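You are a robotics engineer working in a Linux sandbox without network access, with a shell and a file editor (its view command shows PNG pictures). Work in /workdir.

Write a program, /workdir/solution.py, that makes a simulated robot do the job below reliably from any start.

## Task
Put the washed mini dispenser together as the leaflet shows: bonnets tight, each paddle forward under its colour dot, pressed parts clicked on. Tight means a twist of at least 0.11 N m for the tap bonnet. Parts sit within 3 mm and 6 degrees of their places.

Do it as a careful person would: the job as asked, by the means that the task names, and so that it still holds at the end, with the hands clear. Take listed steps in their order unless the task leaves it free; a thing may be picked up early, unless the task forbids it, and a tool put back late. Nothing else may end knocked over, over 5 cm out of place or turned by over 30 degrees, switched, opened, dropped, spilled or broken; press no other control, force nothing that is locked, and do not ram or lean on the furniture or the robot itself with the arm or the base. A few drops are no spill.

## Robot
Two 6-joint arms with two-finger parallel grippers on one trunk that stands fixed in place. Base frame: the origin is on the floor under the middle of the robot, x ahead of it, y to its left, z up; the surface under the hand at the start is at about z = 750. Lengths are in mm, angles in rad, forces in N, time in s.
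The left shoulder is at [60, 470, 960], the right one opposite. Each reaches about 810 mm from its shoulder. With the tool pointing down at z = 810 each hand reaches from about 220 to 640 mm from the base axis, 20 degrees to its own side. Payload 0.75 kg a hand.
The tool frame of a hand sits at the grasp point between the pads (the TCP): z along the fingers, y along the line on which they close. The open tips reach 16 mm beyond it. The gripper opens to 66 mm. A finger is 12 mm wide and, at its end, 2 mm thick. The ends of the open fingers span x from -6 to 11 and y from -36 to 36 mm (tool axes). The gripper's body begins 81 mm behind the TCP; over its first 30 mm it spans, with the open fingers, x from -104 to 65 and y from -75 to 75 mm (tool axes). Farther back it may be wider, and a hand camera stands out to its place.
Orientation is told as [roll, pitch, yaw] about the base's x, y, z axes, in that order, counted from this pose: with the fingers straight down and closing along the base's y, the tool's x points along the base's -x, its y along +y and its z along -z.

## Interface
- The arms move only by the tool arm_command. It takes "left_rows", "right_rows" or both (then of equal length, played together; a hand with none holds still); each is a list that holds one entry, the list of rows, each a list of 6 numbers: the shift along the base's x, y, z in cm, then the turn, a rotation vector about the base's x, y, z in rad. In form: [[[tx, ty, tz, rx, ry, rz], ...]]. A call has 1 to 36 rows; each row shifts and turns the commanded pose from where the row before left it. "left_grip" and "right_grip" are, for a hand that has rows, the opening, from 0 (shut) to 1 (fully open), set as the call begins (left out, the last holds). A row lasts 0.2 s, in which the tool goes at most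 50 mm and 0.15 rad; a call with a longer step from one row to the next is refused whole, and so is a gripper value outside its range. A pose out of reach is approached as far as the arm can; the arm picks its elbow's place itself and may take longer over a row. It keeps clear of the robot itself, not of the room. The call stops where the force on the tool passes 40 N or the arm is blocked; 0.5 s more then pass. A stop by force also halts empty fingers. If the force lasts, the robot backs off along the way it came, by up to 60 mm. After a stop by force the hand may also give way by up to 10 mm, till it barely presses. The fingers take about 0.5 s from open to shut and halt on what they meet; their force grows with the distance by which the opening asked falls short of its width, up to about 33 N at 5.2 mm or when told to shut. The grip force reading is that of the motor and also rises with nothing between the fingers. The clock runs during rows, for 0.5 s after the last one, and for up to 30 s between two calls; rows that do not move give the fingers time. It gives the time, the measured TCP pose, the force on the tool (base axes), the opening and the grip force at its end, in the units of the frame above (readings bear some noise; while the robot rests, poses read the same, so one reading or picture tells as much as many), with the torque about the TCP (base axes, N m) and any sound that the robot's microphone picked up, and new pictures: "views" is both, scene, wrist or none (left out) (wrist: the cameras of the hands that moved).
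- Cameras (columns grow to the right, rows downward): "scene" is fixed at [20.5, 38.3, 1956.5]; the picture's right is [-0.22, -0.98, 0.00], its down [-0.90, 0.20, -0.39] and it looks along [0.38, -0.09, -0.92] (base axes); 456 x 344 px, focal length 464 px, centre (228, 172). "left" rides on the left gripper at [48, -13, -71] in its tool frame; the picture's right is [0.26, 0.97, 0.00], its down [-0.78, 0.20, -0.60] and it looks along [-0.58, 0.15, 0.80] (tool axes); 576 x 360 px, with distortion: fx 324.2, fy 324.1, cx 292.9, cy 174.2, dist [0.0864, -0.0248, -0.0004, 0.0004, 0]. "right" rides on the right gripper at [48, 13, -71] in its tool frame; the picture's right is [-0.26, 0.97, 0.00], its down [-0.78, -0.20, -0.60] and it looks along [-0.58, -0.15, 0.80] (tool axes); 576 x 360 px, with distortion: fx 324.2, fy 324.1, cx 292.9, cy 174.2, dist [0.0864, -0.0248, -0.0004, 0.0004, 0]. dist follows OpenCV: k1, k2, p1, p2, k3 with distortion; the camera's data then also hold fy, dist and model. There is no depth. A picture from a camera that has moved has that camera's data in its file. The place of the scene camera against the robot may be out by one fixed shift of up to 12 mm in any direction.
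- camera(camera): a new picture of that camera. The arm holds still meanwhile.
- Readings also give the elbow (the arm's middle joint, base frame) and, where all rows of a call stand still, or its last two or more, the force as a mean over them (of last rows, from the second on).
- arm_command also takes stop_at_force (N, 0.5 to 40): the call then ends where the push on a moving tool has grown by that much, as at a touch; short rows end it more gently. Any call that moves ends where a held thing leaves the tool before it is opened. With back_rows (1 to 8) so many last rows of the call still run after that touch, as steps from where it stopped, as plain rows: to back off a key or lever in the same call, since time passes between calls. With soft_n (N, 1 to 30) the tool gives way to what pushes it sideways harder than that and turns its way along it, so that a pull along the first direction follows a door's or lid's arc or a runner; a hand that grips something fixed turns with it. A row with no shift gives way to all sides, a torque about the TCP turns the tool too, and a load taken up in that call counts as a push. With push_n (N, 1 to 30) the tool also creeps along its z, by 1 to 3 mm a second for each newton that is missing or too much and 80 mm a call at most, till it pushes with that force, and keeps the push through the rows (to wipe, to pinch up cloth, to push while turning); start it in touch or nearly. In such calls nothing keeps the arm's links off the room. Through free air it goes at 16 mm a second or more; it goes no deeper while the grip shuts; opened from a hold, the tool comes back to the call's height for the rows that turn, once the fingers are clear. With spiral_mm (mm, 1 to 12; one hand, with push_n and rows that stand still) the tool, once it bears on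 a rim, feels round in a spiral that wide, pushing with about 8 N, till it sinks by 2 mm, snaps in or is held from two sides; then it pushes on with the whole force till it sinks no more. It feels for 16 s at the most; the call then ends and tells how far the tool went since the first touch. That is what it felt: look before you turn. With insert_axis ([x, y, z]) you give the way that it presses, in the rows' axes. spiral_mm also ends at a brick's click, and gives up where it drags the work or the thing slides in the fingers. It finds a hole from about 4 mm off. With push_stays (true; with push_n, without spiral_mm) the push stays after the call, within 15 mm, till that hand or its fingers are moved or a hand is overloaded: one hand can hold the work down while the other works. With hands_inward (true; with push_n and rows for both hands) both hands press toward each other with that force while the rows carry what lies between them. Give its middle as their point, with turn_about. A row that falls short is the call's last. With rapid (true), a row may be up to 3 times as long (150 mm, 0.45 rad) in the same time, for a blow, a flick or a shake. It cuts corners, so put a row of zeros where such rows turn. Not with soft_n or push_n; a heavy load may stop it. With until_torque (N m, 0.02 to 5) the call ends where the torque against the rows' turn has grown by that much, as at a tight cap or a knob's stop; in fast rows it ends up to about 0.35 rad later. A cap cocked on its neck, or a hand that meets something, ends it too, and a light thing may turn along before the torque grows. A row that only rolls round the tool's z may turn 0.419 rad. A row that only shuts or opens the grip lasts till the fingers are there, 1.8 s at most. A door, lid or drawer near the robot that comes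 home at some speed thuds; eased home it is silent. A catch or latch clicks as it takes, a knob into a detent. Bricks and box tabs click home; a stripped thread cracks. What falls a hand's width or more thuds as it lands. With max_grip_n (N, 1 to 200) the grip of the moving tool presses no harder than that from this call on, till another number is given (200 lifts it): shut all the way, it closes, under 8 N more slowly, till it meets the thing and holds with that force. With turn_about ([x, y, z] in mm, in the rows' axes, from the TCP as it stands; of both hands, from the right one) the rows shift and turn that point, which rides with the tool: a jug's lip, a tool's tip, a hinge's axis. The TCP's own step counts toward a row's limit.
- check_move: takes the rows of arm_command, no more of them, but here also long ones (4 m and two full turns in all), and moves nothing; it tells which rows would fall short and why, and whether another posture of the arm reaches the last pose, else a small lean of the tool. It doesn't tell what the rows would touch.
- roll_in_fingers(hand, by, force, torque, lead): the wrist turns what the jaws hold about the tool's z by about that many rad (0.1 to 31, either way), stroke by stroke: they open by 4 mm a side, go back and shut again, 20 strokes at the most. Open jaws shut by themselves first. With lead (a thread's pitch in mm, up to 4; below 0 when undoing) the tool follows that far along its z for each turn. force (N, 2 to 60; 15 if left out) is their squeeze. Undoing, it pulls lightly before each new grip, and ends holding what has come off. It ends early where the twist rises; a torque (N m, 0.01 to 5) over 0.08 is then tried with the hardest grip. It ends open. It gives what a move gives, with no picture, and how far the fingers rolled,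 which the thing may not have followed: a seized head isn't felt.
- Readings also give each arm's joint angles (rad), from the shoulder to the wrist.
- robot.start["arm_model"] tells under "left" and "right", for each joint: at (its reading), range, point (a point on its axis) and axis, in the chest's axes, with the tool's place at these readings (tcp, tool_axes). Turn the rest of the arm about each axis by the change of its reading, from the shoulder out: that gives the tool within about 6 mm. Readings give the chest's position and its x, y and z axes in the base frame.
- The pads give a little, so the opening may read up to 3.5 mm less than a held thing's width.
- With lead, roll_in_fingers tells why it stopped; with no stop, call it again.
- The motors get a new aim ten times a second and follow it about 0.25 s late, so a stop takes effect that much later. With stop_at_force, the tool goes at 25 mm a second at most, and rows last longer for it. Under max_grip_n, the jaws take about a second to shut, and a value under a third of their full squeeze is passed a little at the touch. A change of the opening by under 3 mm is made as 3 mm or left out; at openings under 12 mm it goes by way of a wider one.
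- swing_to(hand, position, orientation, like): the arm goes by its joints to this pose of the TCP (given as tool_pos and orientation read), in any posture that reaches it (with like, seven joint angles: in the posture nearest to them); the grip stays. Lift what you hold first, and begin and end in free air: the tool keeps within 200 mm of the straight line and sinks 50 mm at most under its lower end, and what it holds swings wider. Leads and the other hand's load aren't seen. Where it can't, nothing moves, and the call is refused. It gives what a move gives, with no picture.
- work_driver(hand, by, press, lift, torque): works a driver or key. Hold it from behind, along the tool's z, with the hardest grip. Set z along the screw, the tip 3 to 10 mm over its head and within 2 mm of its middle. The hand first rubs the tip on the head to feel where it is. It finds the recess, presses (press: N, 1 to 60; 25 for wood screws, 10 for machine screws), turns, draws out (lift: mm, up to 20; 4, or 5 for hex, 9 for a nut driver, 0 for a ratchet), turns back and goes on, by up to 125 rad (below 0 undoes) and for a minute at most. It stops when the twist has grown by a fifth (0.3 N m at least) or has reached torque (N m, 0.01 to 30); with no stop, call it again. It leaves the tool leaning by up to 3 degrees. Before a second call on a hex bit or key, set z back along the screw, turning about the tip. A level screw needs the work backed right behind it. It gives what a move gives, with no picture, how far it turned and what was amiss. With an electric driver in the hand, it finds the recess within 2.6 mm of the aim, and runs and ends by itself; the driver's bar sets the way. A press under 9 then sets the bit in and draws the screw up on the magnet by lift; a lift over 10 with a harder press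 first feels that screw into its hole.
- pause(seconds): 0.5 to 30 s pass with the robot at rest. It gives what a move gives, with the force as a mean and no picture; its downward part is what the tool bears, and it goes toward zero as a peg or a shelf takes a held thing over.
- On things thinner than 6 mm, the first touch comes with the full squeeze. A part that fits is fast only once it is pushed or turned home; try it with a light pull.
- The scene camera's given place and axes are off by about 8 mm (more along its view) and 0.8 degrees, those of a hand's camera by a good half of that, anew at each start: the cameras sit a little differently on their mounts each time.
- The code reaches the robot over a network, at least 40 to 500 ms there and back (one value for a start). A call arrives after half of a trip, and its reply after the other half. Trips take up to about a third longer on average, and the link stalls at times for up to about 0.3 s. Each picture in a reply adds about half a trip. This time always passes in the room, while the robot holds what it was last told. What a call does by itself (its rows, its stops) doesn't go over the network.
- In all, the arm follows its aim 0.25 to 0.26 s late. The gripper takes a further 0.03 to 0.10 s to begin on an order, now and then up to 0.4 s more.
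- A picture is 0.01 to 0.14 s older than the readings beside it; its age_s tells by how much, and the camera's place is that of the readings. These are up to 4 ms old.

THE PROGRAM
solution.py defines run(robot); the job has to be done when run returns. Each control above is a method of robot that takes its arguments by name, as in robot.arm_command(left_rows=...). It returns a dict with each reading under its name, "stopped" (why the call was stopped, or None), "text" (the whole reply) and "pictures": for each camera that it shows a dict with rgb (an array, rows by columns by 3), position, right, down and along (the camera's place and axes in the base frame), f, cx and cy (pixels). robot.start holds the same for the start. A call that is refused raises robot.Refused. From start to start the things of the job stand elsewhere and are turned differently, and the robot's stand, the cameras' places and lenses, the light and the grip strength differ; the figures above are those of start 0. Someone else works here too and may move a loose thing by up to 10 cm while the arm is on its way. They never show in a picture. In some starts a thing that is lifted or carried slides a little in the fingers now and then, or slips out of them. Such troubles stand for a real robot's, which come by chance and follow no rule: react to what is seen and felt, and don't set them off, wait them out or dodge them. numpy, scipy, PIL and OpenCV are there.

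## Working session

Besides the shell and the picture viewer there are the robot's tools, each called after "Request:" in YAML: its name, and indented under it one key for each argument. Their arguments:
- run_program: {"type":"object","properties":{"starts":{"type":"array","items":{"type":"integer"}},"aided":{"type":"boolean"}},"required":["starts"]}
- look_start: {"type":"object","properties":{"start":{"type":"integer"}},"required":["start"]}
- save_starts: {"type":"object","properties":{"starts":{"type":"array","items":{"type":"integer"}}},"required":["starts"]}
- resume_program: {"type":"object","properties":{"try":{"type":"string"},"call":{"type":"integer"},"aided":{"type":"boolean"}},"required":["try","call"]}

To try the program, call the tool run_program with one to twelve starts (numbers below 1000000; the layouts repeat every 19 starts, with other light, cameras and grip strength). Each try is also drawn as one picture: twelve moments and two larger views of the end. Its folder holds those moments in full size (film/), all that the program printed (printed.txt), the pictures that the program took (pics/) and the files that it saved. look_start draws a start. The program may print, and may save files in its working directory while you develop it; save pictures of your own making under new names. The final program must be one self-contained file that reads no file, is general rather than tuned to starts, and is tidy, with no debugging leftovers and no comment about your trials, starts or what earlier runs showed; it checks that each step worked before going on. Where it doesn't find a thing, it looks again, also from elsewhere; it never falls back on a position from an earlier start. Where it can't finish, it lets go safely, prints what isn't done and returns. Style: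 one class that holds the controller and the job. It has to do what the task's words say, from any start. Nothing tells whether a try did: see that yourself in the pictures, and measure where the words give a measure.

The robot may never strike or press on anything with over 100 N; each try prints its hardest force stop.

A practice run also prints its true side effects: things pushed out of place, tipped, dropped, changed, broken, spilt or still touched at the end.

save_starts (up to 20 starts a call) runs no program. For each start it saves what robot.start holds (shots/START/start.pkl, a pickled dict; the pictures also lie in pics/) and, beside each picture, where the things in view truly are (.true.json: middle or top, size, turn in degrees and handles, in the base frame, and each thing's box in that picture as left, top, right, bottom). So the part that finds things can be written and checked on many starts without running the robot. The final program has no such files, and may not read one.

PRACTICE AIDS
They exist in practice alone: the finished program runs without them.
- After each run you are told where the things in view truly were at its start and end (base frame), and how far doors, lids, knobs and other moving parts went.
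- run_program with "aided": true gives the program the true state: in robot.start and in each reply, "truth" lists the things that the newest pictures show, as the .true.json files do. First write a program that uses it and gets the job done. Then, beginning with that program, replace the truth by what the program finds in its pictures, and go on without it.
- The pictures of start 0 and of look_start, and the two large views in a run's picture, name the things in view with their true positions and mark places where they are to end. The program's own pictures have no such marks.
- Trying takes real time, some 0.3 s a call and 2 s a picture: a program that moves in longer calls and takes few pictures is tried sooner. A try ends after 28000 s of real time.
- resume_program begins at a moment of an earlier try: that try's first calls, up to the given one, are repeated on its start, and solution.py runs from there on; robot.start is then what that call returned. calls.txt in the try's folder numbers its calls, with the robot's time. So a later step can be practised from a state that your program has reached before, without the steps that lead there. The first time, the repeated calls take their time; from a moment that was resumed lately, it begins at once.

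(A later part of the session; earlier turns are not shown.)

```bash
cd /workdir && cat src/g_hnd.py
```

```text
    # ------------------------------------------------------------ handling parts

    def merits(self, arm, tools, width, tree):
        """How well the arm can take each of these tool poses, from above; minus infinity where it can't."""
        joints = self.joints_for(arm, tools)
        merit = np.full(len(tools), -np.inf)
        able = ((joints > WORK_LOW) & (joints < WORK_HIGH)).all(1)
        if able.any():
            q = joints[able]
            room = np.minimum(self.clearances(arm, q, tree, width), self.clearances(arm, q, tree, width, rise=28) + 1)
            strain = np.maximum([1.1, 0.8, 0.75] - q[:, [2, 2, 4]], 0) @ [8, 20, 12] + np.abs(q[:, [3, 5]]) @ [1, 0.7]
            merit[able] = np.where(room > -1, np.minimum(room, 4) - strain, -np.inf)
        return merit

    def resting(self, part):
        """A loose part's pose, set level."""
        pose = self.where(part)
        return frame(carried(pose, part.kind.hold)) @ spun(heading(pose[:2, 0])) @ frame(-part.kind.hold)

    def plan(self, arm, part, start, goal):
        """The best way to take a part from one pose to another: the tool's pose at the start, and its merit."""
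        kind, tree = part.kind, self.obstacles(arm, but=part)
        azimuths = [-90 * DEG, 90 * DEG] if part.name == "pan" else [-15 * DEG, 0, 15 * DEG] if kind.turns == 1 else [0]
        spins = np.array([spun(angle) for angle in np.linspace(0, 2 * np.pi, kind.turns or 24, endpoint=False)])
        starts, ends = start @ spins, goal @ spins
        own = part.shape.points
        own = own[(norm(own - kind.hold, axis=1) > 17) & (own[:, 2] > kind.hold[2] - 3)]
        around = cKDTree(np.vstack([tree.data, carried(start, own)]), balanced_tree=False)
        best = Record(merit=-np.inf, arm=arm)
        for azimuth, lean in product(azimuths, LEANS):
            grasp = frame(kind.hold) @ tool_axes(azimuth, lean) @ frame(-PINCH)
            there = self.merits(arm, ends @ grasp, kind.width + 7, tree)
            if there.max() > -np.inf:
                here = self.merits(arm, starts @ grasp, opening(part), around)
                merit = here.max() + there.max() - lean * (3 + 20 * lean * (kind.turns == 1)) - (arm is self.left)
                if merit > best.merit:
                    best = Record(merit=merit, arm=arm, tool=starts[here.argmax()] @ grasp, spin=spins[here.argmax()])
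        self.log('plan', arm.name, part.name, round(best.merit, 1))
        return best

    def best_plan(self, part, start, goal):
        return best_of(self.plan(arm, part, start, goal) for arm in (self.right, self.left))

    def holds(self, arm, part):
        return -4.5 < arm.width - part.kind.width < 2.5 and self.reply[arm.name + "_grip_force"] > 3

    def inspect(self, view, part):
        """Whether the held part shows in the fingers, where it may have slid down or swung about the pads."""
        lever = self.foot(view.arm, part) - PINCH
        slides = np.c_[np.vstack([5 * self.where(view.arm)[2, :3], np.diag([1.5, 0.3, 1.5])]), np.zeros((4, 3))]
        swings = [np.r_[np.cross(axis, lever), axis] for axis in np.diag([3, 10, 3]) * DEG]
        doubt = np.vstack([slides, swings]) * (LEEWAY["spring"] if part.name == "spring" else 1)
        return self.holds(view.arm, part) and self.track(view, part, doubt, 0.45 if part.name == "collar" else 0.55)

    def backed(self, arm, tool, ways):
        """Joint angles with the tool drawn back and up, in the first of these ways that leaves the open hand room."""
        joints = self.joints_for(arm, np.array([raised(tool @ frame(-back * UP), up) for back, up in ways]))
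        joints = np.vstack([joints[joints[:, 2] > BENT], self.above(arm, tool, PINCH, 30)])
        return joints[np.minimum(self.clearances(arm, joints, self.obstacles(arm), 66), 3).argmax()]

    def take(self, part, plan):
        """Picks a part up. False if it wasn't there, or doesn't show in the fingers."""
        arm, offset = plan.arm, inv(self.resting(part)) @ plan.tool
        self.log('take', arm.name, part.name, round(plan.merit, 1), 'lean', round(np.arccos(-plan.tool[2, 2]) / DEG))
        if not self.travel(arm, self.backed(arm, plan.tool, ((32, 14), (10, 30), (0, 22))), grip=66):
            return False
        view = self.snap(arm)
        if not self.track(view, part, doubts(8, 0, 0, 8 * bool(part.kind.turns)), least=0.65):
            self.forget(part)
            return False
        self.review(view, [other for other in self.loose() if other is not part])
        tool = self.resting(part) @ offset
        self.follow(arm, [self.above(arm, tool, PINCH, 16)], grip=opening(part), pace=12.0)
        self.steer(arm, PINCH, carried(tool, PINCH) + 2 * UP)
        self.settle(arm, PINCH, carried(tool, PINCH), within=1.0, tries=2)
        self.log('at grasp', step_to(self.where(arm), tool) * DG)
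        if norm(step_to(self.where(arm), tool)[:3]) < 3.8:
            self.grip(arm, 0, max_grip_n=SQUEEZE.get(part.name, 200))
        self.log('width', arm.width, self.reply[arm.name + '_grip_force'])
        if not self.holds(arm, part):
            self.withdraw(arm, opening(part))
            self.confirm(arm, part)
            return False
        if part.parent is None:
            part.origin = self.resting(part)
        held = inv(self.where(arm)) @ self.where(part) @ plan.spin
        if not part.kind.turns:
            held = held @ spun(heading(held[1, :2]) - np.pi / 2)
        held[1, 3] -= carried(held, part.kind.hold)[1]
        part.shape, part.grasp = part.kind.pinched, held
        self.put(part, held, GRASP_DOUBT, arm)
        self.follow(arm, [self.lifted(arm, arm.joints, PINCH, 35)], pace=10.0)
        return self.inspect(self.snap(arm), part)

    def withdraw(self, arm, width):
        """Opens the fingers that far, and draws them up and back."""
        self.grip(arm, width)
        self.follow(arm, [self.backed(arm, self.where(arm), ((15, 22), (0, 32), (32, 6)))], pace=10.0)

    def release(self, arm, part, level, base=None):
        """Lets go of a part that is to rest at that level, on the table or on that thing, and has a look at it."""
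        self.relax(arm)
        pose = self.resting(part)
        pose[2, 3], part.shape = level, part.kind.shape
        doubt = doubts(1.2, 0.8, 1, 1.5 if part.kind.turns else 0.1)
        self.put(part, pose if base is None else inv(self.where(base)) @ pose, doubt, base)
        self.withdraw(arm, part.kind.width + 14)
        return self.confirm(arm, part)

    def confirm(self, arm, part):
        """Whether a part is about where it was left. Where it doesn't show well, more looks are taken from farther off."""
        for least, slope, turn in ((0.72, None, 4), (0.65, 55, 12), (0.55, 35, 25)):
            doubt = doubts(5, 5, 4, turn if part.kind.turns == 1 else 4 * bool(part.kind.turns)) * LEEWAY.get(part.name, 1)
            spot = carried(self.where(part), part.kind.hold)
            view = self.look(arm, spot, 200, slope * DEG) if slope else self.snap(arm, grip=66)
            if view is not None:
                if part.parent is not None:
                    self.check_dispenser(view, but=part)
                if self.track(view, part, doubt, max(least, LEAST.get(part.name, 0))):
                    return True
        self.forget(part)
        return False

    def foot(self, arm, part):
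        """The held part's origin, in the tool's frame."""
        return (inv(self.where(arm)) @ self.where(part))[:3, 3]

    def tool_for(self, arm, part, pose):
        """The tool's pose that gives the held part this pose."""
        return pose @ inv(self.where(part)) @ self.where(arm)

    def best_spin(self, arm, part, pose):
        """Of the turns in which the held part looks the same, the one in which the arm can best set it there; or None."""
        spins = np.array([spun(angle) for angle in np.linspace(0, 2 * np.pi, part.kind.turns or 36, endpoint=False)])
        merit = self.merits(arm, self.tool_for(arm, part, pose @ spins), part.kind.width + 4, self.obstacles(arm))
        self.log('spin merit', merit.max())
        return spins[merit.argmax()] if merit.max() > -np.inf else None

    def set_down(self, arm, part, pose):
        """Sets the held part on the table."""
        spin = self.best_spin(arm, part, pose)
        if spin is None:
            return False
        if not self.travel(arm, self.above(arm, self.tool_for(arm, part, pose @ spin), self.foot(arm, part), 20)):
            return False
        for height, force in ((4, 0), (-3, 2)):
            self.steer(arm, self.foot(arm, part), pose[:3, 3] + height * UP, -force * UP)
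            self.state_of('set', arm, part, pose @ spin)
        return self.release(arm, part, pose[2, 3])

    def best_tool(self, arm, spot, point, width, but=None, before=(0, 0, 0)):
        """The best tool pose that has this point of the tool at a spot, and just before that far from it; or None."""
        toward = heading(spot - SHOULDER[arm.name])
        tools = np.array([frame(spot) @ tool_axes(toward + swing, lean) @ frame(-point)
                          for lean, swing in product(LEANS, np.arange(-60, 61, 15) * DEG)])
        tree = self.obstacles(arm, but)
        merit = np.minimum(*(self.merits(arm, poses, width, tree) for poses in (tools, frame(before) @ tools)))
        merit += 2 * np.abs(tools[:, 2, 2])
        self.log('tool merit', merit.max(), self.joints_for(arm, tools[merit.argmax()]), np.arccos(-tools[merit.argmax()][2, 2]) / DEG)
        return tools[merit.argmax()] if merit.max() > -np.inf else None

    def spare_spot(self, part, yaw=0.0, across=(-60, 110)):
        """A free place on the table before the dispenser and between the trays, where both arms reach; or None."""
        table, points = self.where(self.surroundings), carried(spun(yaw), part.shape.points[::5])
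        taken = [carried(self.where(thing), thing.shape.points) for thing in self.things
                 if thing is not part and thing.anchor is not None]
        tree = cKDTree(np.vstack([*taken, carried(table, TRAYS)]), balanced_tree=False)

        def room(spot):
            return min(tree.query(carried(table, points + spot), distance_upper_bound=30)[0].min(), 30)

        def drawback(spot):
            place = carried(table, spot)
            left, right = (norm((place - shoulder)[:2]) for shoulder in SHOULDER.values())
            cramped = 3 * max(-195 - spot[0], 0) + 3 * max(300 - place[0], 0)
            return max(left - 30, right) + cramped - np.interp(room(spot), [0, 7, 30], [0, 714, 760])

        spot = min(product(range(-220, -149, 5), range(across[0], across[1] + 1, 10), [0]), key=drawback)
        self.log('spot', part.name, spot, round(room(spot)))
        return table @ frame(spot, yaw * UP) if room(spot) > (6 if part.kind.turns else 0) else None

    def relay_spots(self, part):
        """Places from which a hand may take a part anew: before the dispenser and, for a paddle, on the emptied tray."""
        if not part.kind.turns:
            return [self.spare_spot(part)]
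        spots = [self.spare_spot(part, yaw * DEG, (y, y + 40)) for yaw, y in product((-55, -25, -10, 15), (-30, 20, 70))]
        on_tray = self.where(self.surroundings) @ frame((-70, -205, TRAY_FLOOR - TABLE), -40 * DEG * UP)
        room = self.obstacles(self.right, but=part).query(carried(on_tray, part.shape.points))[0].min()
        return spots + [on_tray] * bool(part.kind.turns == 1 and room > 15)

    def free_hand(self, arm, spot=None):
        """Sets down what the hand still holds, at that spot or else where it came from; or notes that it is gone.

        A part that has swung too far in the fingers for that is set back as it was taken, and rights itself on the tray.
        """
        def loaded():
            return part.parent is arm and (self.holds(arm, part) or 2 < arm.width < part.kind.width)

        for part in (part for part in self.parts if part.parent is arm):
            for attempt, pose in enumerate((spot, part.origin, self.spare_spot(part), part.origin)):
                if pose is not None and loaded():
                    if attempt == 3:
                        self.put(part, part.grasp, GRASP_DOUBT, arm)
                    self.set_down(arm, part, pose)
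            if part.parent is arm and not loaded():
                self.forget(part)

    def relay(self, part, goal, direct):
        """Sets a part down where a hand can take it to its goal with clearly more than that merit. False if it can't."""
        onward = [(self.best_plan(part, spot, goal).merit, spot) for spot in self.relay_spots(part) if spot is not None]
        best = Record(merit=direct + 3, plan=None)
        for merit, spot in sorted(onward, key=lambda pair: -pair[0]):
            if merit > best.merit:
                plan = self.best_plan(part, self.resting(part), spot)
                if min(merit, plan.merit + 4) > best.merit:
                    best = Record(merit=min(merit, plan.merit + 4), plan=plan, spot=spot)
        if best.plan:
            self.log('relay', best.plan.arm.name, direct, best.merit, best.spot[:3, 3] - self.where(self.surroundings)[:3, 3], heading(best.spot[:2, 0]) / DEG)
            self.free_hand(best.plan.arm, best.spot if self.take(part, best.plan) else None)
        return bool(best.plan)

    def shift(self, arm, way):
        """Slides the dispenser that far over the table, by its blue tap."""
        def spot():
            return carried(self.where(self.dispenser), TAPS["blue"] - 11 * UP)

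        tool = self.best_tool(arm, spot(), PINCH, 42)
        if tool is None or not self.travel(arm, self.above(arm, tool, PINCH, 30), grip=42):
            return
        self.check_dispenser(self.snap(arm))
        self.settle(arm, PINCH, spot(), within=1.5, tries=3)
        self.grip(arm, 0, max_grip_n=200)
        start = self.where(arm)
        for _ in range(3):
            left = (start[:3, 3] + way - self.where(arm)[:3, 3]) @ unit(way)
            if left > 3:
                self.glide(arm, frame(way) @ start, force=10 * unit(way), pace=4.0)
                self.state_of(f'shift {step_to(start, self.where(arm)) * DG} {self.true("mini disp")}', arm)
        self.relax(arm)
        went = step_to(start, self.where(arm))[:3] * [1, 1, 0]
        self.put(self.dispenser, frame(went) @ self.where(self.dispenser), doubts(5, 0.01, 0.01, 3))
        self.withdraw(arm, 46)
        self.calibrate(arm, VIEWS["right"][:3])
```

```bash
cd /workdir && cat src/h_job.py
```

```text
    # ------------------------------------------------------------ fitting parts

    def place(self, seat, offset=(0, 0, 0)):
        """The pose of a part in its seat, or that far off it."""
        return self.where(seat.base) @ seat.pose @ frame(offset)

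    def misfit(self, part, seat):
        """The step from a seat to the part, in the seat's frame; turns in which the part looks the same don't count."""
        pose = inv(self.place(seat)) @ self.where(part)
        period = 2 * np.pi / (part.kind.turns or 1000)
        return np.r_[pose[:3, 3], pose[:2, 2], (heading(pose[:2, 0]) + period / 2) % period - period / 2]

    def bring(self, arm, part, seat):
        """Holds the part just over where it enters its seat. If it has shifted in the fingers, the way is planned anew."""
        def joints(height):
            tool = self.tool_for(arm, part, self.place(seat, seat.entry - 3 * UP) @ spin)
            return self.above(arm, tool, self.foot(arm, part), height)

        def check():
            view = self.snap(arm)
            self.check_dispenser(view, seat.base)
            return self.inspect(view, part)

        for _ in range(4):
            spin = self.best_spin(arm, part, self.place(seat, seat.stop))
            if spin is None or not (self.travel(arm, joints(28)) and check()):
                return False
            self.state_of('seen', arm, part, seat)
            if np.abs(joints(28) - arm.joints).max() > 0.15:
                continue
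            self.follow(arm, [joints(14)], pace=5.0)
            self.steer(arm, self.foot(arm, part), self.place(seat, seat.entry + 5 * UP)[:3, 3])
            if not check():
                return False
            self.state_of('seen', arm, part, seat)
            if norm(self.misfit(part, seat)[3:5]) < 3.5 * DEG:
                break
        if norm(self.misfit(part, seat)[3:5]) > 7 * DEG:
            return False
        twist = self.misfit(part, seat)[5] / self.where(arm)[2, 2]
        if abs(twist) > 0.5 * DEG:
            self.follow(arm, [arm.joints - twist * np.eye(6)[5]], pace=3.0)
        off = self.settle(arm, self.foot(arm, part), self.place(seat, seat.entry + 3 * UP)[:3, 3])
        self.state_of('settled', arm, part, seat)
        return off < 2

    def lower(self, arm, part, seat, drop, force, aside=0):
        """Takes the held part that much farther down, pushing with that force if it meets something. Gives its height."""
        offset = np.r_[seat.stop[:2], max(self.misfit(part, seat)[2] - drop, seat.stop[2])]
        self.steer(arm, self.foot(arm, part), self.place(seat, offset + aside)[:3, 3], -force * UP)
        self.state_of(f'lower {drop} {force} {aside}', arm, part, seat)
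        return self.misfit(part, seat)[2] - seat.stop[2]

    def insert(self, arm, part, seat):
        """Takes the held part from its seat's entry to where the hand lets go. On the rim it feels round for the way in."""
        rim = 2.2 if part.name in ("bonnet", "grille") else max(3.5, 0.5 * (seat.entry - seat.stop)[2])
        force, height, asides = 0, self.misfit(part, seat)[2] - seat.stop[2], list(ring(3, 0, sides=6))
        while height > 2 and force < 8 and self.holds(arm, part):
            before, height = height, self.lower(arm, part, seat, 8, force)
            while force and asides and height > max(before - 1, rim):
                height = self.lower(arm, part, seat, 8, 2, asides.pop())
            force += 2.5 * (before - height < 2)
        return height < rim and self.holds(arm, part)

    def press(self, part, seat):
        """Presses a part down with the shut fingertips till it clicks, or is down and doesn't yield to the full force."""
        arm = self.right
        top, height = carried(self.place(seat), part.shape.high * UP), max(self.misfit(part, seat)[2], 0)
        tool = self.best_tool(arm, top, HEEL, 0, part)
        if tool is None or not self.travel(arm, self.above(arm, tool, HEEL, height + 14), grip=0):
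            return
        self.settle(arm, HEEL, top + (height + 4) * UP, within=1.5, tries=2)
        for force in PUSHES:
            if not self.fast:
                self.steer(arm, HEEL, top, -force * UP)
                self.state_of(f'press {force} {carried(self.where(arm), HEEL) - top}', arm)
        self.relax(arm)
        self.loosen(part, doubts(0.5, 5, 1, 0))
        self.follow(arm, [self.lifted(arm, arm.joints, HEEL, 30)], pace=10.0)
        if self.confirm(arm, part) and self.misfit(part, seat)[2] < 0.8:
            self.fast = True

    def push_in(self, part, seat):
        """Pushes the pan home with the shut fingertips."""
        arm, ahead, way = self.right, self.place(seat)[:3, 0], -self.misfit(part, seat)[0]
        tool = self.best_tool(arm, self.place(seat, (part.shape.low[0], 0, 13))[:3, 3], TOE, 0, part, -(way + 12) * ahead)
        if tool is None or not self.travel(arm, self.joints_for(arm, frame(-(way + 12) * ahead) @ tool), grip=0):
            return
        for force in (2, 6):
            self.glide(arm, tool, force=force * ahead, pace=4.0)
            self.state_of(f'push in {force} {step_to(tool, self.where(arm)) * DG} {self.true("pan")} {self.true("mini disp")}', arm)
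        short = -step_to(tool, self.where(arm))[:3] @ ahead
        self.fast = short < 5.5
        self.put(part, seat.pose @ frame((0 if self.fast else -short, 0, 0)), doubts(1, 0.5, 0.5, 1), seat.base)
        self.glide(arm, frame(-25 * ahead + 20 * UP) @ self.where(arm), pace=10.0)
        self.confirm(arm, part)

    def best_stroke(self, part, seat):
        """The arm, and the tool's poses in a bonnet's frame, for a long stroke with a well bent elbow and little lean."""
        choices, angles = [], np.arange(8, -9, -1) * STROKE_STEP
        for arm in (self.right, self.left):
            tree = self.obstacles(arm, but=part)
            for lean in LEANS:
                tools = np.array([frame(part.kind.hold) @ tool_axes(angle, lean) @ frame(-HUB) for angle in angles])
                able = self.merits(arm, self.place(seat) @ tools, part.kind.width + 10, tree) > -np.inf
                elbow = self.joints_for(arm, self.place(seat, seat.stop) @ tools)[:, 2]
                able &= elbow > BENT + 0.4 * lean
                runs = np.cumsum(~able)
                able &= runs == np.bincount(runs, able).argmax()
                strain = 5 * lean + 10 * (1 - elbow[able].min(initial=1)) + (arm is self.left)
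                choices.append(Record(merit=min(able.sum(), 10) + able.sum() / 10 - strain, arm=arm, tools=tools[able]))
        self.log('strokes', [(c.arm.name[0], len(c.tools), round(float(c.merit), 1)) for c in choices])
        best = best_of(choices)
        return best.arm, best.tools

    def screw(self, part, seat):
        """Turns a bonnet down stroke by stroke, till it has gone its whole thread and has twice resisted the twist.

        The free strokes tell the wrist's own friction. The last strokes are short, as fingers that slip drag the dispenser.
        """
        def seen_height():
            height = self.misfit(part, seat)[2]
            return THREAD if height > THREAD - 0.5 else height - 1

        def tools():
            steps = 3 if twist > TIGHT else np.clip((2 * np.pi * height / PITCH - 0.1) // STROKE_STEP, 3, len(stroke))
            return self.place(seat, max(height, 0) * UP) @ stroke[:int(steps) + 1]

        arm, stroke = self.best_stroke(part, seat)
        width, height, twist, resisted, free = part.kind.width + 10, seen_height(), 0.0, 0, [0.03]
        if len(stroke) < 4 or not self.travel(arm, self.above(arm, tools()[0], HUB, 25), grip=width):
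            return
        for count in range(50):
            if count % 4 == 0 or resisted or height < -1.4:
                view = self.snap(arm)
                self.check_dispenser(view, but=part)
                if not self.track(view, part, doubts(1, 4, 1, 0)):
                    break
                self.log('bonnet', self.misfit(part, seat) * DG)
                if seen_height() > max(height, 0) + 1:
                    height, resisted = seen_height(), 0
                self.fast = height < (-0.4 if resisted > 1 else -1.4)
                if self.fast:
                    break
                self.settle(arm, HUB, carried(tools()[0], HUB), within=1.5 if count else 1.0, tries=2)
            path = self.joints_for(arm, tools())
            turned = self.follow(arm, path, force=-3 * UP, grip=0, wait=4, rest=1, max_grip_n=SQUEEZE["bonnet"])
            twist = -self.where(arm)[:3, 2] @ self.reply[arm.name + "_torque"] - np.median(free)
            self.state_of(f'stroke {count} {height:.1f} twist {twist + np.median(free):.2f} off {carried(inv(self.place(seat)) @ self.where(arm), HUB)} {self.true("bonnet", self.place(seat)[:3, 3])} {self.true("mini disp")}', arm)
            if not (turned and self.holds(arm, part)):
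                break
            cocked = twist > 2 * TIGHT and height > THREAD / 2
            if twist > 2 * TIGHT and not cocked:
                height = min(height, 0.4)
            resisted += twist > TIGHT and height < 0.5
            if twist <= TIGHT and not resisted:
                free.append(twist + np.median(free))
            height -= (not cocked) * PITCH * (len(path) - 1) * STROKE_STEP / (2 * np.pi)
            self.loosen(self.dispenser, doubts(0.5, 0, 0, 0.2))
            self.put(part, seat.pose @ frame(max(height, 0) * UP), doubts(0.2, 1, 0.5, 0.1), seat.base)
            self.follow(arm, path[-2::-1], grip=0 if cocked else width, wait=2, rest=1)
        self.withdraw(arm, width)
        if not self.fast:
            self.look_over()
            self.confirm(self.right, part)

    def fetch(self, part, seat):
        """Gets a part into a hand. False if that failed, or if the part first had to be set down in better reach."""
        goal = self.place(seat, seat.stop)
        plan = self.best_plan(part, self.resting(part), goal)
        if part.parent is None and plan.merit < 0.5 and self.relay(part, goal, plan.merit):
            return False
        if plan.merit > -np.inf and self.take(part, plan):
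            return True
        self.free_hand(plan.arm)
        return False

    def set_in(self, part, seat):
        """Takes the held part into its seat, presses it if the fingers can follow it home, and lets go."""
        arm = part.parent
        for _ in range(2):
            if not self.bring(arm, part, seat):
                break
            if self.insert(arm, part, seat) or not self.holds(arm, part):
                self.fast = False
                for force in PUSHES if seat.way == "press" and not seat.stop[2] else ():
                    if self.holds(arm, part) and not self.fast:
                        self.lower(arm, part, seat, 3, force)
                self.release(arm, part, self.place(seat, seat.stop * (seat.way != "lay"))[2, 3], seat.base)
                return
            self.relax(arm)
        self.relax(arm)
        self.free_hand(arm)
        self.look_over()

    def entered(self, part, seat):
        """Whether a part stands in its seat's mouth, and only has to be made fast."""
        if part.parent is not seat.base or seat.way == "lay":
            return False
        misfit = self.misfit(part, seat)
        engaged = self.fast or (seat.way == "screw" and misfit[2] < THREAD / 2)
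        near = (np.abs(misfit[:5]) < [40 if seat.way == "slide" else 5, 5, 12, 0.15, 0.15]).all()
        return (engaged or near) and abs(misfit[5]) < ASKEW

    def seated(self, part, seat):
        """Whether a part shows in its seat. A click, a rising twist or a stop vouches for the last millimetres."""
        if part.parent is not seat.base:
            return False
        misfit, due = self.misfit(part, seat), seat.way in ("press", "screw")
        self.log('misfit', part.name, misfit * DG, self.fast, self.true(part.name, self.where(part)[:3, 3]), self.true('mini disp'))
        slack = 2 if self.fast or part.name == "spring" else 1
        return ((self.fast or not due) and norm(misfit[:3]) < 2.8 * slack
                and norm(misfit[3:5]) < 5 * slack * DEG and abs(misfit[5]) < ASKEW)

    def fit(self, seat):
        """Fits a part in its seat, trying anew after what goes wrong. False if that didn't work."""
        spares = [part for part in self.parts if part.name == seat.name and part not in self.fitted()]
        spares = [seat.part] if seat.part else spares
        self.fast = seat.part is not None and seat.way == "press"
        for _ in range(12):
            part = min(spares, key=lambda part: (part.anchor is None, part.parent is None))
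            if self.seated(part, seat):
                seat.part = part
                return True
            if part.anchor is None and not self.locate(part):
                break
            if self.entered(part, seat):
                {"press": self.press, "slide": self.push_in, "screw": self.screw}[seat.way](part, seat)
            elif part.parent in (self.left, self.right) or self.fetch(part, seat):
                self.set_in(part, seat)
        seat.part = None
        return False

    # ------------------------------------------------------------ the job

    def seats(self):
        """The leaflet's steps. entry is where a part first meets its seat, and stop where the hand lets go of it."""
        def seat(name, place, way, entry, stop=(0, 0, 0), base=self.dispenser):
            return Record(name=name, base=base, pose=frame(place), way=way, entry=np.array(entry), stop=np.array(stop),
                          part=None)

        def at_taps(name, height, way, entry, stop=0):
            return [seat(name.format(colour), (*tap[:2], height), way, entry * UP, stop * UP)
                    for colour, tap in TAPS.items()]

        collar, pan = self.parts[1], self.parts[4]
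        return [seat("baffle", PEG - 14.5 * UP, "press", 15 * UP, 8 * UP),
                seat("collar", TANK - 39 * UP, "lay", 14 * UP),
                seat("spike", 8 * UP, "press", 14 * UP, base=collar),
                seat("filter", BOSS - 8.8 * UP, "press", 10 * UP),
                seat("pan", (-89.2, 0, 8), "slide", (-26, 0, 10), (-26, 0, 0)),
                seat("grille", 18 * UP, "lay", 6 * UP, base=pan),
                *at_taps("plunger", 150, "lay", 17),
                *at_taps("spring", 164.3, "lay", 38, 8),
                *at_taps("bonnet", 158.8, "screw", 21, THREAD),
                *at_taps("{} paddle", 186.2, "press", 16)]

    def get_bearings(self):
        """Finds the dispenser and its parts, and learns the errors of arms and cameras on the way."""
        for arm in (self.left, self.right):
            self.calibrate_camera(arm)
        if not self.find_dispenser(self.right):
            return False
        for arm, parts in ((self.right, self.parts[4:]), (self.left, self.parts[:4])):
            self.calibrate(arm, VIEWS[arm.name])
            if arm is self.right:
                self.put(self.surroundings, frame(self.where(self.dispenser)[:3, 3]), doubts(0.1, 0.1, 0.01, 0.01))
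            self.survey(arm, carried(self.where(self.surroundings), SPOTS[arm.name][:9]), parts)
        return True

    def draw_near(self):
        """Slides the dispenser toward the right arm where its tank is too far off."""
        pose = self.where(self.dispenser)
        beyond = norm((carried(pose, TANK) - SHOULDER["right"] - self.state[self.right.index[6:9]])[:2]) - TANK_REACH
        self.log('beyond', beyond)
        if beyond > 15:
            self.shift(self.right, pose[:3, :3] @ [-0.96, -0.4, 0] * beyond)

    def slide_back(self):
        """Slides the dispenser back to near where it stood."""
        for _ in range(2):
            way = step_to(self.where(self.dispenser), self.where(self.surroundings))[:3] * [1, 1, 0]
            self.log('displaced', way)
            if norm(way) > 32:
                self.shift(self.right, way - 22 * unit(way))

    def recheck(self):
        """Looks whether the parts that a later touch can shift are still in their places, and puts them right."""
        self.look_over()
        return all(self.fit(seat) for seat in self.steps if seat.part and seat.name in PLAY)

    def do_step(self, seat):
        """One step of the leaflet. The dispenser goes back before the pan goes in."""
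        if seat.name == "pan":
            self.slide_back()
        return self.fit(seat) and (seat.name not in ("grille", "blue paddle") or self.recheck())

    def work(self):
        """Does the job, takes the hands away, and gives the steps that aren't done."""
        if self.get_bearings():
            self.checkpoint('surveyed')
            self.draw_near()
            all(self.do_step(seat) for seat in self.steps)
        for arm in (self.right, self.left):
            self.free_hand(arm)
            self.park(arm)
        return [seat for seat in self.steps if not seat.part]
```

```bash
cd /workdir && ls dev src runs | head -150 && cat dev/fin.py dev/mk.sh dev/ed.py && tail -30 final_r038.py && cat dev/r5.py dev/r4.py dev/r1.py
```

```text
dev:
b1.py
ba.py
ba0.pkl
ba11.pkl
c1.py
c2.py
c3.py
c4.py
cal0.pkl
cl.py
cov.py
cov2.py
cp.py
crop.py
d1.py
d2.py
d3.py
d4.py
d5.py
d6.py
d7.py
d8.py
d9.py
dall.sh
devkit.py
dist.py
dry.py
dsum.py
ed.py
edge.py
fcase.py
fell.py
fin.py
fing.py
fsheet.py
g5.pkl
g6.py
g7.py
g8.py
geo.py
ins.py
k1.py
k2.py
k3.py
k4.py
k5.py
k6.py
k7.py
k8.py
k9.py
lag.py
lib0.py
lint.py
load.py
low.py
m1.py
m10.py
m11.py
m12.py
m13.py
m2.py
m3.py
m4.py
m5.py
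m9.py
mk.sh
mkd.sh
q3.py
r1.py
r2.py
r3.py
r4.py
r5.py
rep.py
run_part.py
s1.py
s2.py
s3.py
s4.py
s5.pkl
seq.py
sfit.py
sheet.py
slide.py
spr.py
st.sh
sum.py
sw.py
t1.py
t10.py
t11.py
t12.py
t13.py
t14.py
t15.py
t16.py
t17.py
t18.py
t19.py
t2.py
t20.py
t21.py
t22.py
t3.py
t4.py
t5.py
t6.py
t7.py
t8.py
t9.py
tilt.py
tr.py
tt.py
tw.py
v.sh
v4.pkl
x1.py
x10.py
x11.py
x12.py
x13.py
x2.py
x3.py
x4.py
x5.py
x6.py
x7.py
x8.py
x9.py
xc.py
xd.py
xr.sh
z2.py

runs:
002_start1
003_start0
004_start0
005_start0
005_start11
006_start6
007_start6
008_start0
009_start0
010_start0
011_start0
012_start0
013_start0
013_start3
import glob, re, sys
text = ''.join(open(f).read() for f in sorted(glob.glob('/workdir/src/[a-y]_*.py'))) + open('/workdir/dev/run_part.py').read()
text = ''.join(l for l in text.splitlines(True) if not re.match(r'\s*self\.(log|state_of|checkpoint)\(', l))
open(sys.argv[1] if sys.argv[1:] else '/workdir/solution.py', 'w').write(text)
compile(text, 'solution.py', 'exec')
print(len(text.splitlines()), 'lines; longest', max(map(len, text.splitlines())))
#!/bin/bash
cd /workdir; cat src/[a-y]_*.py dev/devkit.py dev/xc.py dev/$1.py > solution.py; python3 -c "import solution"
def edit(f,*pairs):
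    f='/workdir/'+f; s=open(f).read()
    for a,b in pairs:
        assert a in s,(f,a)
        s=s.replace(a,b)
    open(f,'w').write(s)
def between(f,a,b,new):
    f='/workdir/'+f; s=open(f).read(); i=s.index(a); k=s.index(b,i) if b else len(s)
    open(f,'w').write(s[:i]+new+s[k:])
        for _ in range(2):
            way = step_to(self.where(self.dispenser), self.where(self.surroundings))[:3] * [1, 1, 0]
            if norm(way) > 32:
                self.shift(self.right, way - 22 * unit(way))

    def recheck(self):
        """Looks whether the parts that a later touch can shift are still in their places, and puts them right."""
        self.look_over()
        return all(self.fit(seat) for seat in self.steps if seat.part and seat.name in PLAY)

    def do_step(self, seat):
        """One step of the leaflet. The dispenser goes back before the pan goes in."""
        if seat.name == "pan":
            self.slide_back()
        return self.fit(seat) and (seat.name not in ("grille", "blue paddle") or self.recheck())

    def work(self):
        """Does the job, takes the hands away, and gives the steps that aren't done."""
        if self.get_bearings():
            self.draw_near()
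            all(self.do_step(seat) for seat in self.steps)
        for arm in (self.right, self.left):
            self.free_hand(arm)
            self.park(arm)
        return [seat for seat in self.steps if not seat.part]


def run(robot):
    undone = Assembler(robot).work()
    print("Not done: " + ", ".join(seat.name for seat in undone) if undone else "The dispenser is put together.")
# edge strength of true and false sightings in logged survey pictures
exec(open('/workdir/dev/g6.py').read().split("if __name__")[0])
def strength(v,j,part,pose):
    P,D=outline(v,part.shape,inv(j.where(v.arm.camera))@pose,j.blockers(v,part))
    if len(P)<5: return 0,0
    px,n=across(v,P,D); e=edginess(v,px,n,1.2); return e.mean(),(e>.15).mean()
out=[]
for run in sys.argv[2:]:
    log=pickle.load(open(run+'/log.pkl','rb')); st=log['start']
    P=[(i,p) for i,p in enumerate(log['pics']) if p['tag']=='' and 1 in p['things'] and p['tool'][2,3]<960]
    final={}
    for p in log['pics']:
        if p['tag']=='' or not final or p['tag']=='baffle': final={**final,**p['things']} if p['tag']=='' else {**p['things'],**final}
    for h in ('right','left'):
      W=[p for p in log['pics'] if p['h']==h and p['tag']=='' and p['tool'][2,3]>960][2:]
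      white=np.mean([np.median(v.tint[v.smooth[..., 1] > np.median(v.smooth[..., 1])],axis=0) for v in [prepare(p['pic']) for p in W[:3]]],0)
      for i,p in [x for x in P if x[1]['h']==h][:3]:
        for name in ('bonnet','spring','spike','plunger','filter'):
            j,v=restore(st,p,[name]); v.arm.white=white; parts=[q for q in j.parts if q.name==name]; part=parts[0]
            for pose in j.sightings(v,part):
                r=j.rate(v,part,pose,doubts(4,1.5,2,.1))
                if r.merit>.6:
                    d=min([norm(final[q.number][:2,3]-r.pose[:2,3]) for q in parts if q.number in final]+[99])
                    print(run[5:],i,name,'TRUE' if d<8 else 'false','%.2f'%r.merit,'%.2f %.2f'%strength(v,j,part,r.pose),r.pose[:3,3].round(),'noise %.3f'%np.median(v.grain),flush=True)
exec(open('/workdir/dev/dry.py').read())
import re
j=Dry(320)
for name,y,az,lean,t in pickle.load(open('/workdir/runs/043_start320/body.pkl','rb')):
    arm=getattr(j,name); m=re.search(r'short: row ([0-9, ]*) \(row \d+: ([^;]*); short by ([0-9.]+)',t)
    rows=[int(x) for x in m.group(1).split(',')] if m else []
    k=35
    while k in rows: k-=1
    lim=300-3*(k-1)
    T=frame((lim,y,768))@tool_axes(az*DEG,lean*DEG); q=inverse(frame(-SHOULDER[name])@T)
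    B=carried(T,hand_points(66)); C=carried(T@arm.camera.anchor,CAMERA_POINTS); W=T[:3,3]-200*T[:3,2]
    def room(P,c): return np.minimum(P[:,0]+np.maximum(P[:,2]-800,0)-c,np.maximum(P[:,0]-167,P[:,2]-836))
    rb,rc=room(B,218),room(C,170)
    print(name,y,az,lean,'last free x',lim,'rows',len(rows),m and m.group(2)[:32],'| body %.0f'%rb.min(),B[rb.argmin()].round(),'cam %.0f'%rc.min(),C[rc.argmin()].round(),'wrist',W.round(), 'ok' if ((q>JOINT_LOW)&(q<JOINT_HIGH)).all() else 'LIM')
exec(open('/workdir/dev/rep.py').read().split("if __name__")[0])
class R(Rep):
    def search(s,view,part):
        ok=Assembler.search(s,view,part)
        if ok and part.name=='bonnet':
            s.L.append(overlay(view,[(part.shape,inv(s.where(view.arm.camera))@s.where(part),s.blockers(view,part))],scale=1.5)); s.L.append(zoom(view,part.shape,inv(s.where(view.arm.camera))@s.where(part),size=540,pad=2,show=False))
        return ok
    def survey(s,arm,spots,parts):
        Assembler.survey(s,arm,spots,parts); raise Out
j=R('041_start321'); j.L=[]
try: j.get_bearings()
except Out: pass
tile(j.L,2)
```

```bash
cd /workdir && cat dev/dall.sh dev/rep.py; ls dev/x*.py; cat dev/x10.py; cat dev/ins.py; cat dev/sum.py; cat dev/st.sh
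```

```text
#!/bin/bash
# dry runs of these layouts, two at a time
cd /workdir; echo "$@" | tr ' ' '\n' | xargs -P2 -I{} sh -c 'timeout 500 python3 dev/d1.py {} > tmp/dry/{}.txt 2>&1'
python3 dev/dsum.py "$@"
# offline replay of an unaided run: its pictures in order, a perfect arm between them
exec(open('/workdir/dev/dry.py').read())
_match=match
def match(*a,**k):
    Assembler.last_fit=_match(*a,**k); return Assembler.last_fit
class Out(Exception): pass
class Rep(Dry):
    verbose=True
    def __init__(s,run):
        Dry.__init__(s,int(run.split('start')[1])); s.run=run; s.no=0; s.robot.start=s.robot.start
        s.files=[f[:-5] for f in sorted(glob.glob(f'/workdir/runs/{run}/pics/*.json')) if 'true' not in f and 'scene' not in f and not os.path.basename(f).startswith('000')]
        s.at=0; s.reply['pictures']=dict(s.reply['pictures'])
    def log(s,*a): print(f'[{s.no}]',*a,flush=True)
    def load(s,k):
        f=s.files[k]; p=json.load(open(f+'.json')); name=f.split('_')[-1]; arm=getattr(s,name)
        ax=Rotation.from_matrix(np.array([p['right'],p['down'],p['along']]).T).as_rotvec()
        return f,p,arm,inverse(frame(p['position']-SHOULDER[name],ax)@inv(arm.camera.anchor))
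    def snap(s,arm,grip=None):
        if grip is not None: arm.width=grip
        if s.at>=len(s.files): raise Out
        def off(k):
            f,p,a,q=s.load(k); return norm(step_to(forward(q)[0],forward(arm.joints)[0])[:3]) if a is arm else 999
        if off(s.at)>45:
            ks=[k for k in range(s.at,min(s.at+8,len(s.files))) if off(k)<45]
            s.log('DIVERGED',round(off(s.at)),ks)
            if ks: s.at=ks[0]
            elif off(s.at)==999: raise Out
        f,p,a,q=s.load(s.at); s.at+=1; s.no=int(os.path.basename(f)[:3])
        p['rgb']=cv2.imread(f+'.png')[...,::-1]; s.reply['pictures'][arm.name]=p
        arm.joints=arm.last if hasattr(arm,'last') else arm.joints
        s.note_joints(arm,q); arm.last=q; s.restart(arm,1)
        view=Assembler.take_view(s,arm); s.mask_fingers(view); s.view=view
        return view
    take_view,track,review,shown,spot_dispenser,search,calibrate_camera,press=[getattr(Assembler,n) for n in 'take_view track review shown spot_dispenser search calibrate_camera press'.split()]
    def observe(s,view,thing,*a,**k):
        ok=Assembler.observe(s,view,thing,*a,**k); f=s.last_fit; name=getattr(thing,'name','fingers')
        s.log('pic',name,'OK' if ok else 'NO',f and f"share {f.share:.2f} n {f.count} surprise {f.surprise:.1f} step {f.step*DG}", s.where(thing)[:3,3]); return ok
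    def state_of(s,tag,arm,part=None,goal=None):
        s.log(tag,*(['part',(s.misfit(part,goal) if isinstance(goal,Record) else step_to(goal,s.where(part)))*DG] if part else []))
    def do_step(s,seat):
        ok=Dry.do_step(s,seat); k=[q is seat for q in s.steps].index(True)
        if ok:
            v=s.view; s.view=None
            pickle.dump({k:v for k,v in vars(s).items() if k!='robot'},open(f'/workdir/tmp/rep_{s.run}_{k}.pkl','wb')); s.view=v
        return ok
def resume(run,k):
    j=Rep(run); vars(j).update(pickle.load(open(f'/workdir/tmp/rep_{run}_{k}.pkl','rb'))); return j

def skipped(run,k,no):
    """survey, then the first k steps as done, going on at picture no"""
    f=f'/workdir/tmp/rep_{run}_s.pkl'; j=Rep(run)
    if os.path.exists(f): vars(j).update(pickle.load(open(f,'rb')))
    else:
        j.get_bearings(); j.view=None; pickle.dump({k:v for k,v in vars(j).items() if k!='robot'},open(f,'wb'))
    for p in j.parts: print(p.name,None if p.anchor is None else (j.where(p)[:3,3],round(heading(j.where(p)[:2,0])/DEG)))
    for seat in j.steps[:k]:
        p=[p for p in j.parts if p.name==seat.name and p.parent is None][0]; j.put(p,seat.pose.copy(),doubts(.5,.3,.5,.5),seat.base); seat.part=p
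    j.at=[int(os.path.basename(f)[:3]) for f in j.files].index(no); j.loosen(j.dispenser,doubts(2,0,0,.5)); j.park(j.left); j.park(j.right)
    return j
if __name__=='__main__' and sys.argv[0].endswith('rep.py'):
    k=int(sys.argv[2]); j=skipped(sys.argv[1],k,int(sys.argv[3]))
    try: all(j.do_step(seat) for seat in j.steps[k:])
    except Out: print('OUT')
dev/x1.py
dev/x10.py
dev/x11.py
dev/x12.py
dev/x13.py
dev/x2.py
dev/x3.py
dev/x4.py
dev/x5.py
dev/x6.py
dev/x7.py
dev/x8.py
dev/x9.py
dev/xc.py
dev/xd.py

def experiment(j):
    left = j.work(); j.log('LEFT' if left else 'FINISHED', [s.name for s in left]); print('left', [s.name for s in left])
import re,glob,sys,collections
cnt=collections.defaultdict(list)
for f in sorted(glob.glob('runs/03[3-9]_*/dev.txt')+glob.glob('runs/04[2-9]_*/dev.txt')):
    step=None; L=[]
    for l in list(open(f))+['x STEP 99 end']:
        m=re.search(r'STEP (\d+) (.*)',l)
        if m or ('settled' in l):
            if L:
                n=sum(' lower 8' in x for x in L); a=sum(bool(re.search(r'lower 8 2 \[',x)) for x in L); cnt[step].append((n,a))
                if sys.argv[1:] and sys.argv[1] in step and a: print(f); print(''.join(re.sub(r'(lag \[.*?\]|F \[.*?\]|Tz \S+)','',x)[:150].rstrip()+'\n' for x in L))
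            L=[]
            if m: step=m.group(2)
        if 'settled' in l or (L and (' lower ' in l or 'misfit' in l)): L.append(l)
for k,v in cnt.items(): print(k,len(v),'with asides',sum(a>0 for n,a in v),sorted(a for n,a in v if a), 'lowers',collections.Counter(n for n,a in v if not a).most_common())
import sys,re
for run in sys.argv[1:]:
    txt=open(f'/workdir/runs/{run}/dev.txt').read()
    parts=re.split(r'(?=\[\d+ \d+s\] STEP \d+)',txt); out=[]
    for k,p in enumerate(parts):
        ns=[int(a) for a in re.findall(r'^\[(\d+) ',p,re.M)]
        f=''.join(c*p.count(key) for c,key in (('g','at grasp'),('r','] relay'),('S','] strokes'),('P','] tool merit'),('!','heard: pop'),('?','] settled'),('X','stopped in'),('O','out of reach'),('T','thud'),('N','route NONE')))
        f=re.sub(r'(.)\1{3,}',lambda m:f'{m[1]}{len(m[0])}',f)
        out.append(f"{k-1}:{ns[-1]-ns[0]}{f.replace('g?','') if k else f}")
    print(run[-3:],' '.join(out))
#!/bin/bash
# st.sh RUN step [exclude] : one step's log, compact
sed -n "/STEP $2 /,/STEP $(($2+1)) /p" /workdir/runs/$1/dev.txt | sed 's/  */ /g; s/\[ /[/g; s/ \]/]/g; s/ [0-9]*s\]/]/; s/\.0\b//g; s/ tilt 0 z \[[0-9, ]*\]//g; s/ surprise / s/' | grep -v "${3:-dispenser OK\|route\|NO None\|spot }" | cut -c1-${4:-210}
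```

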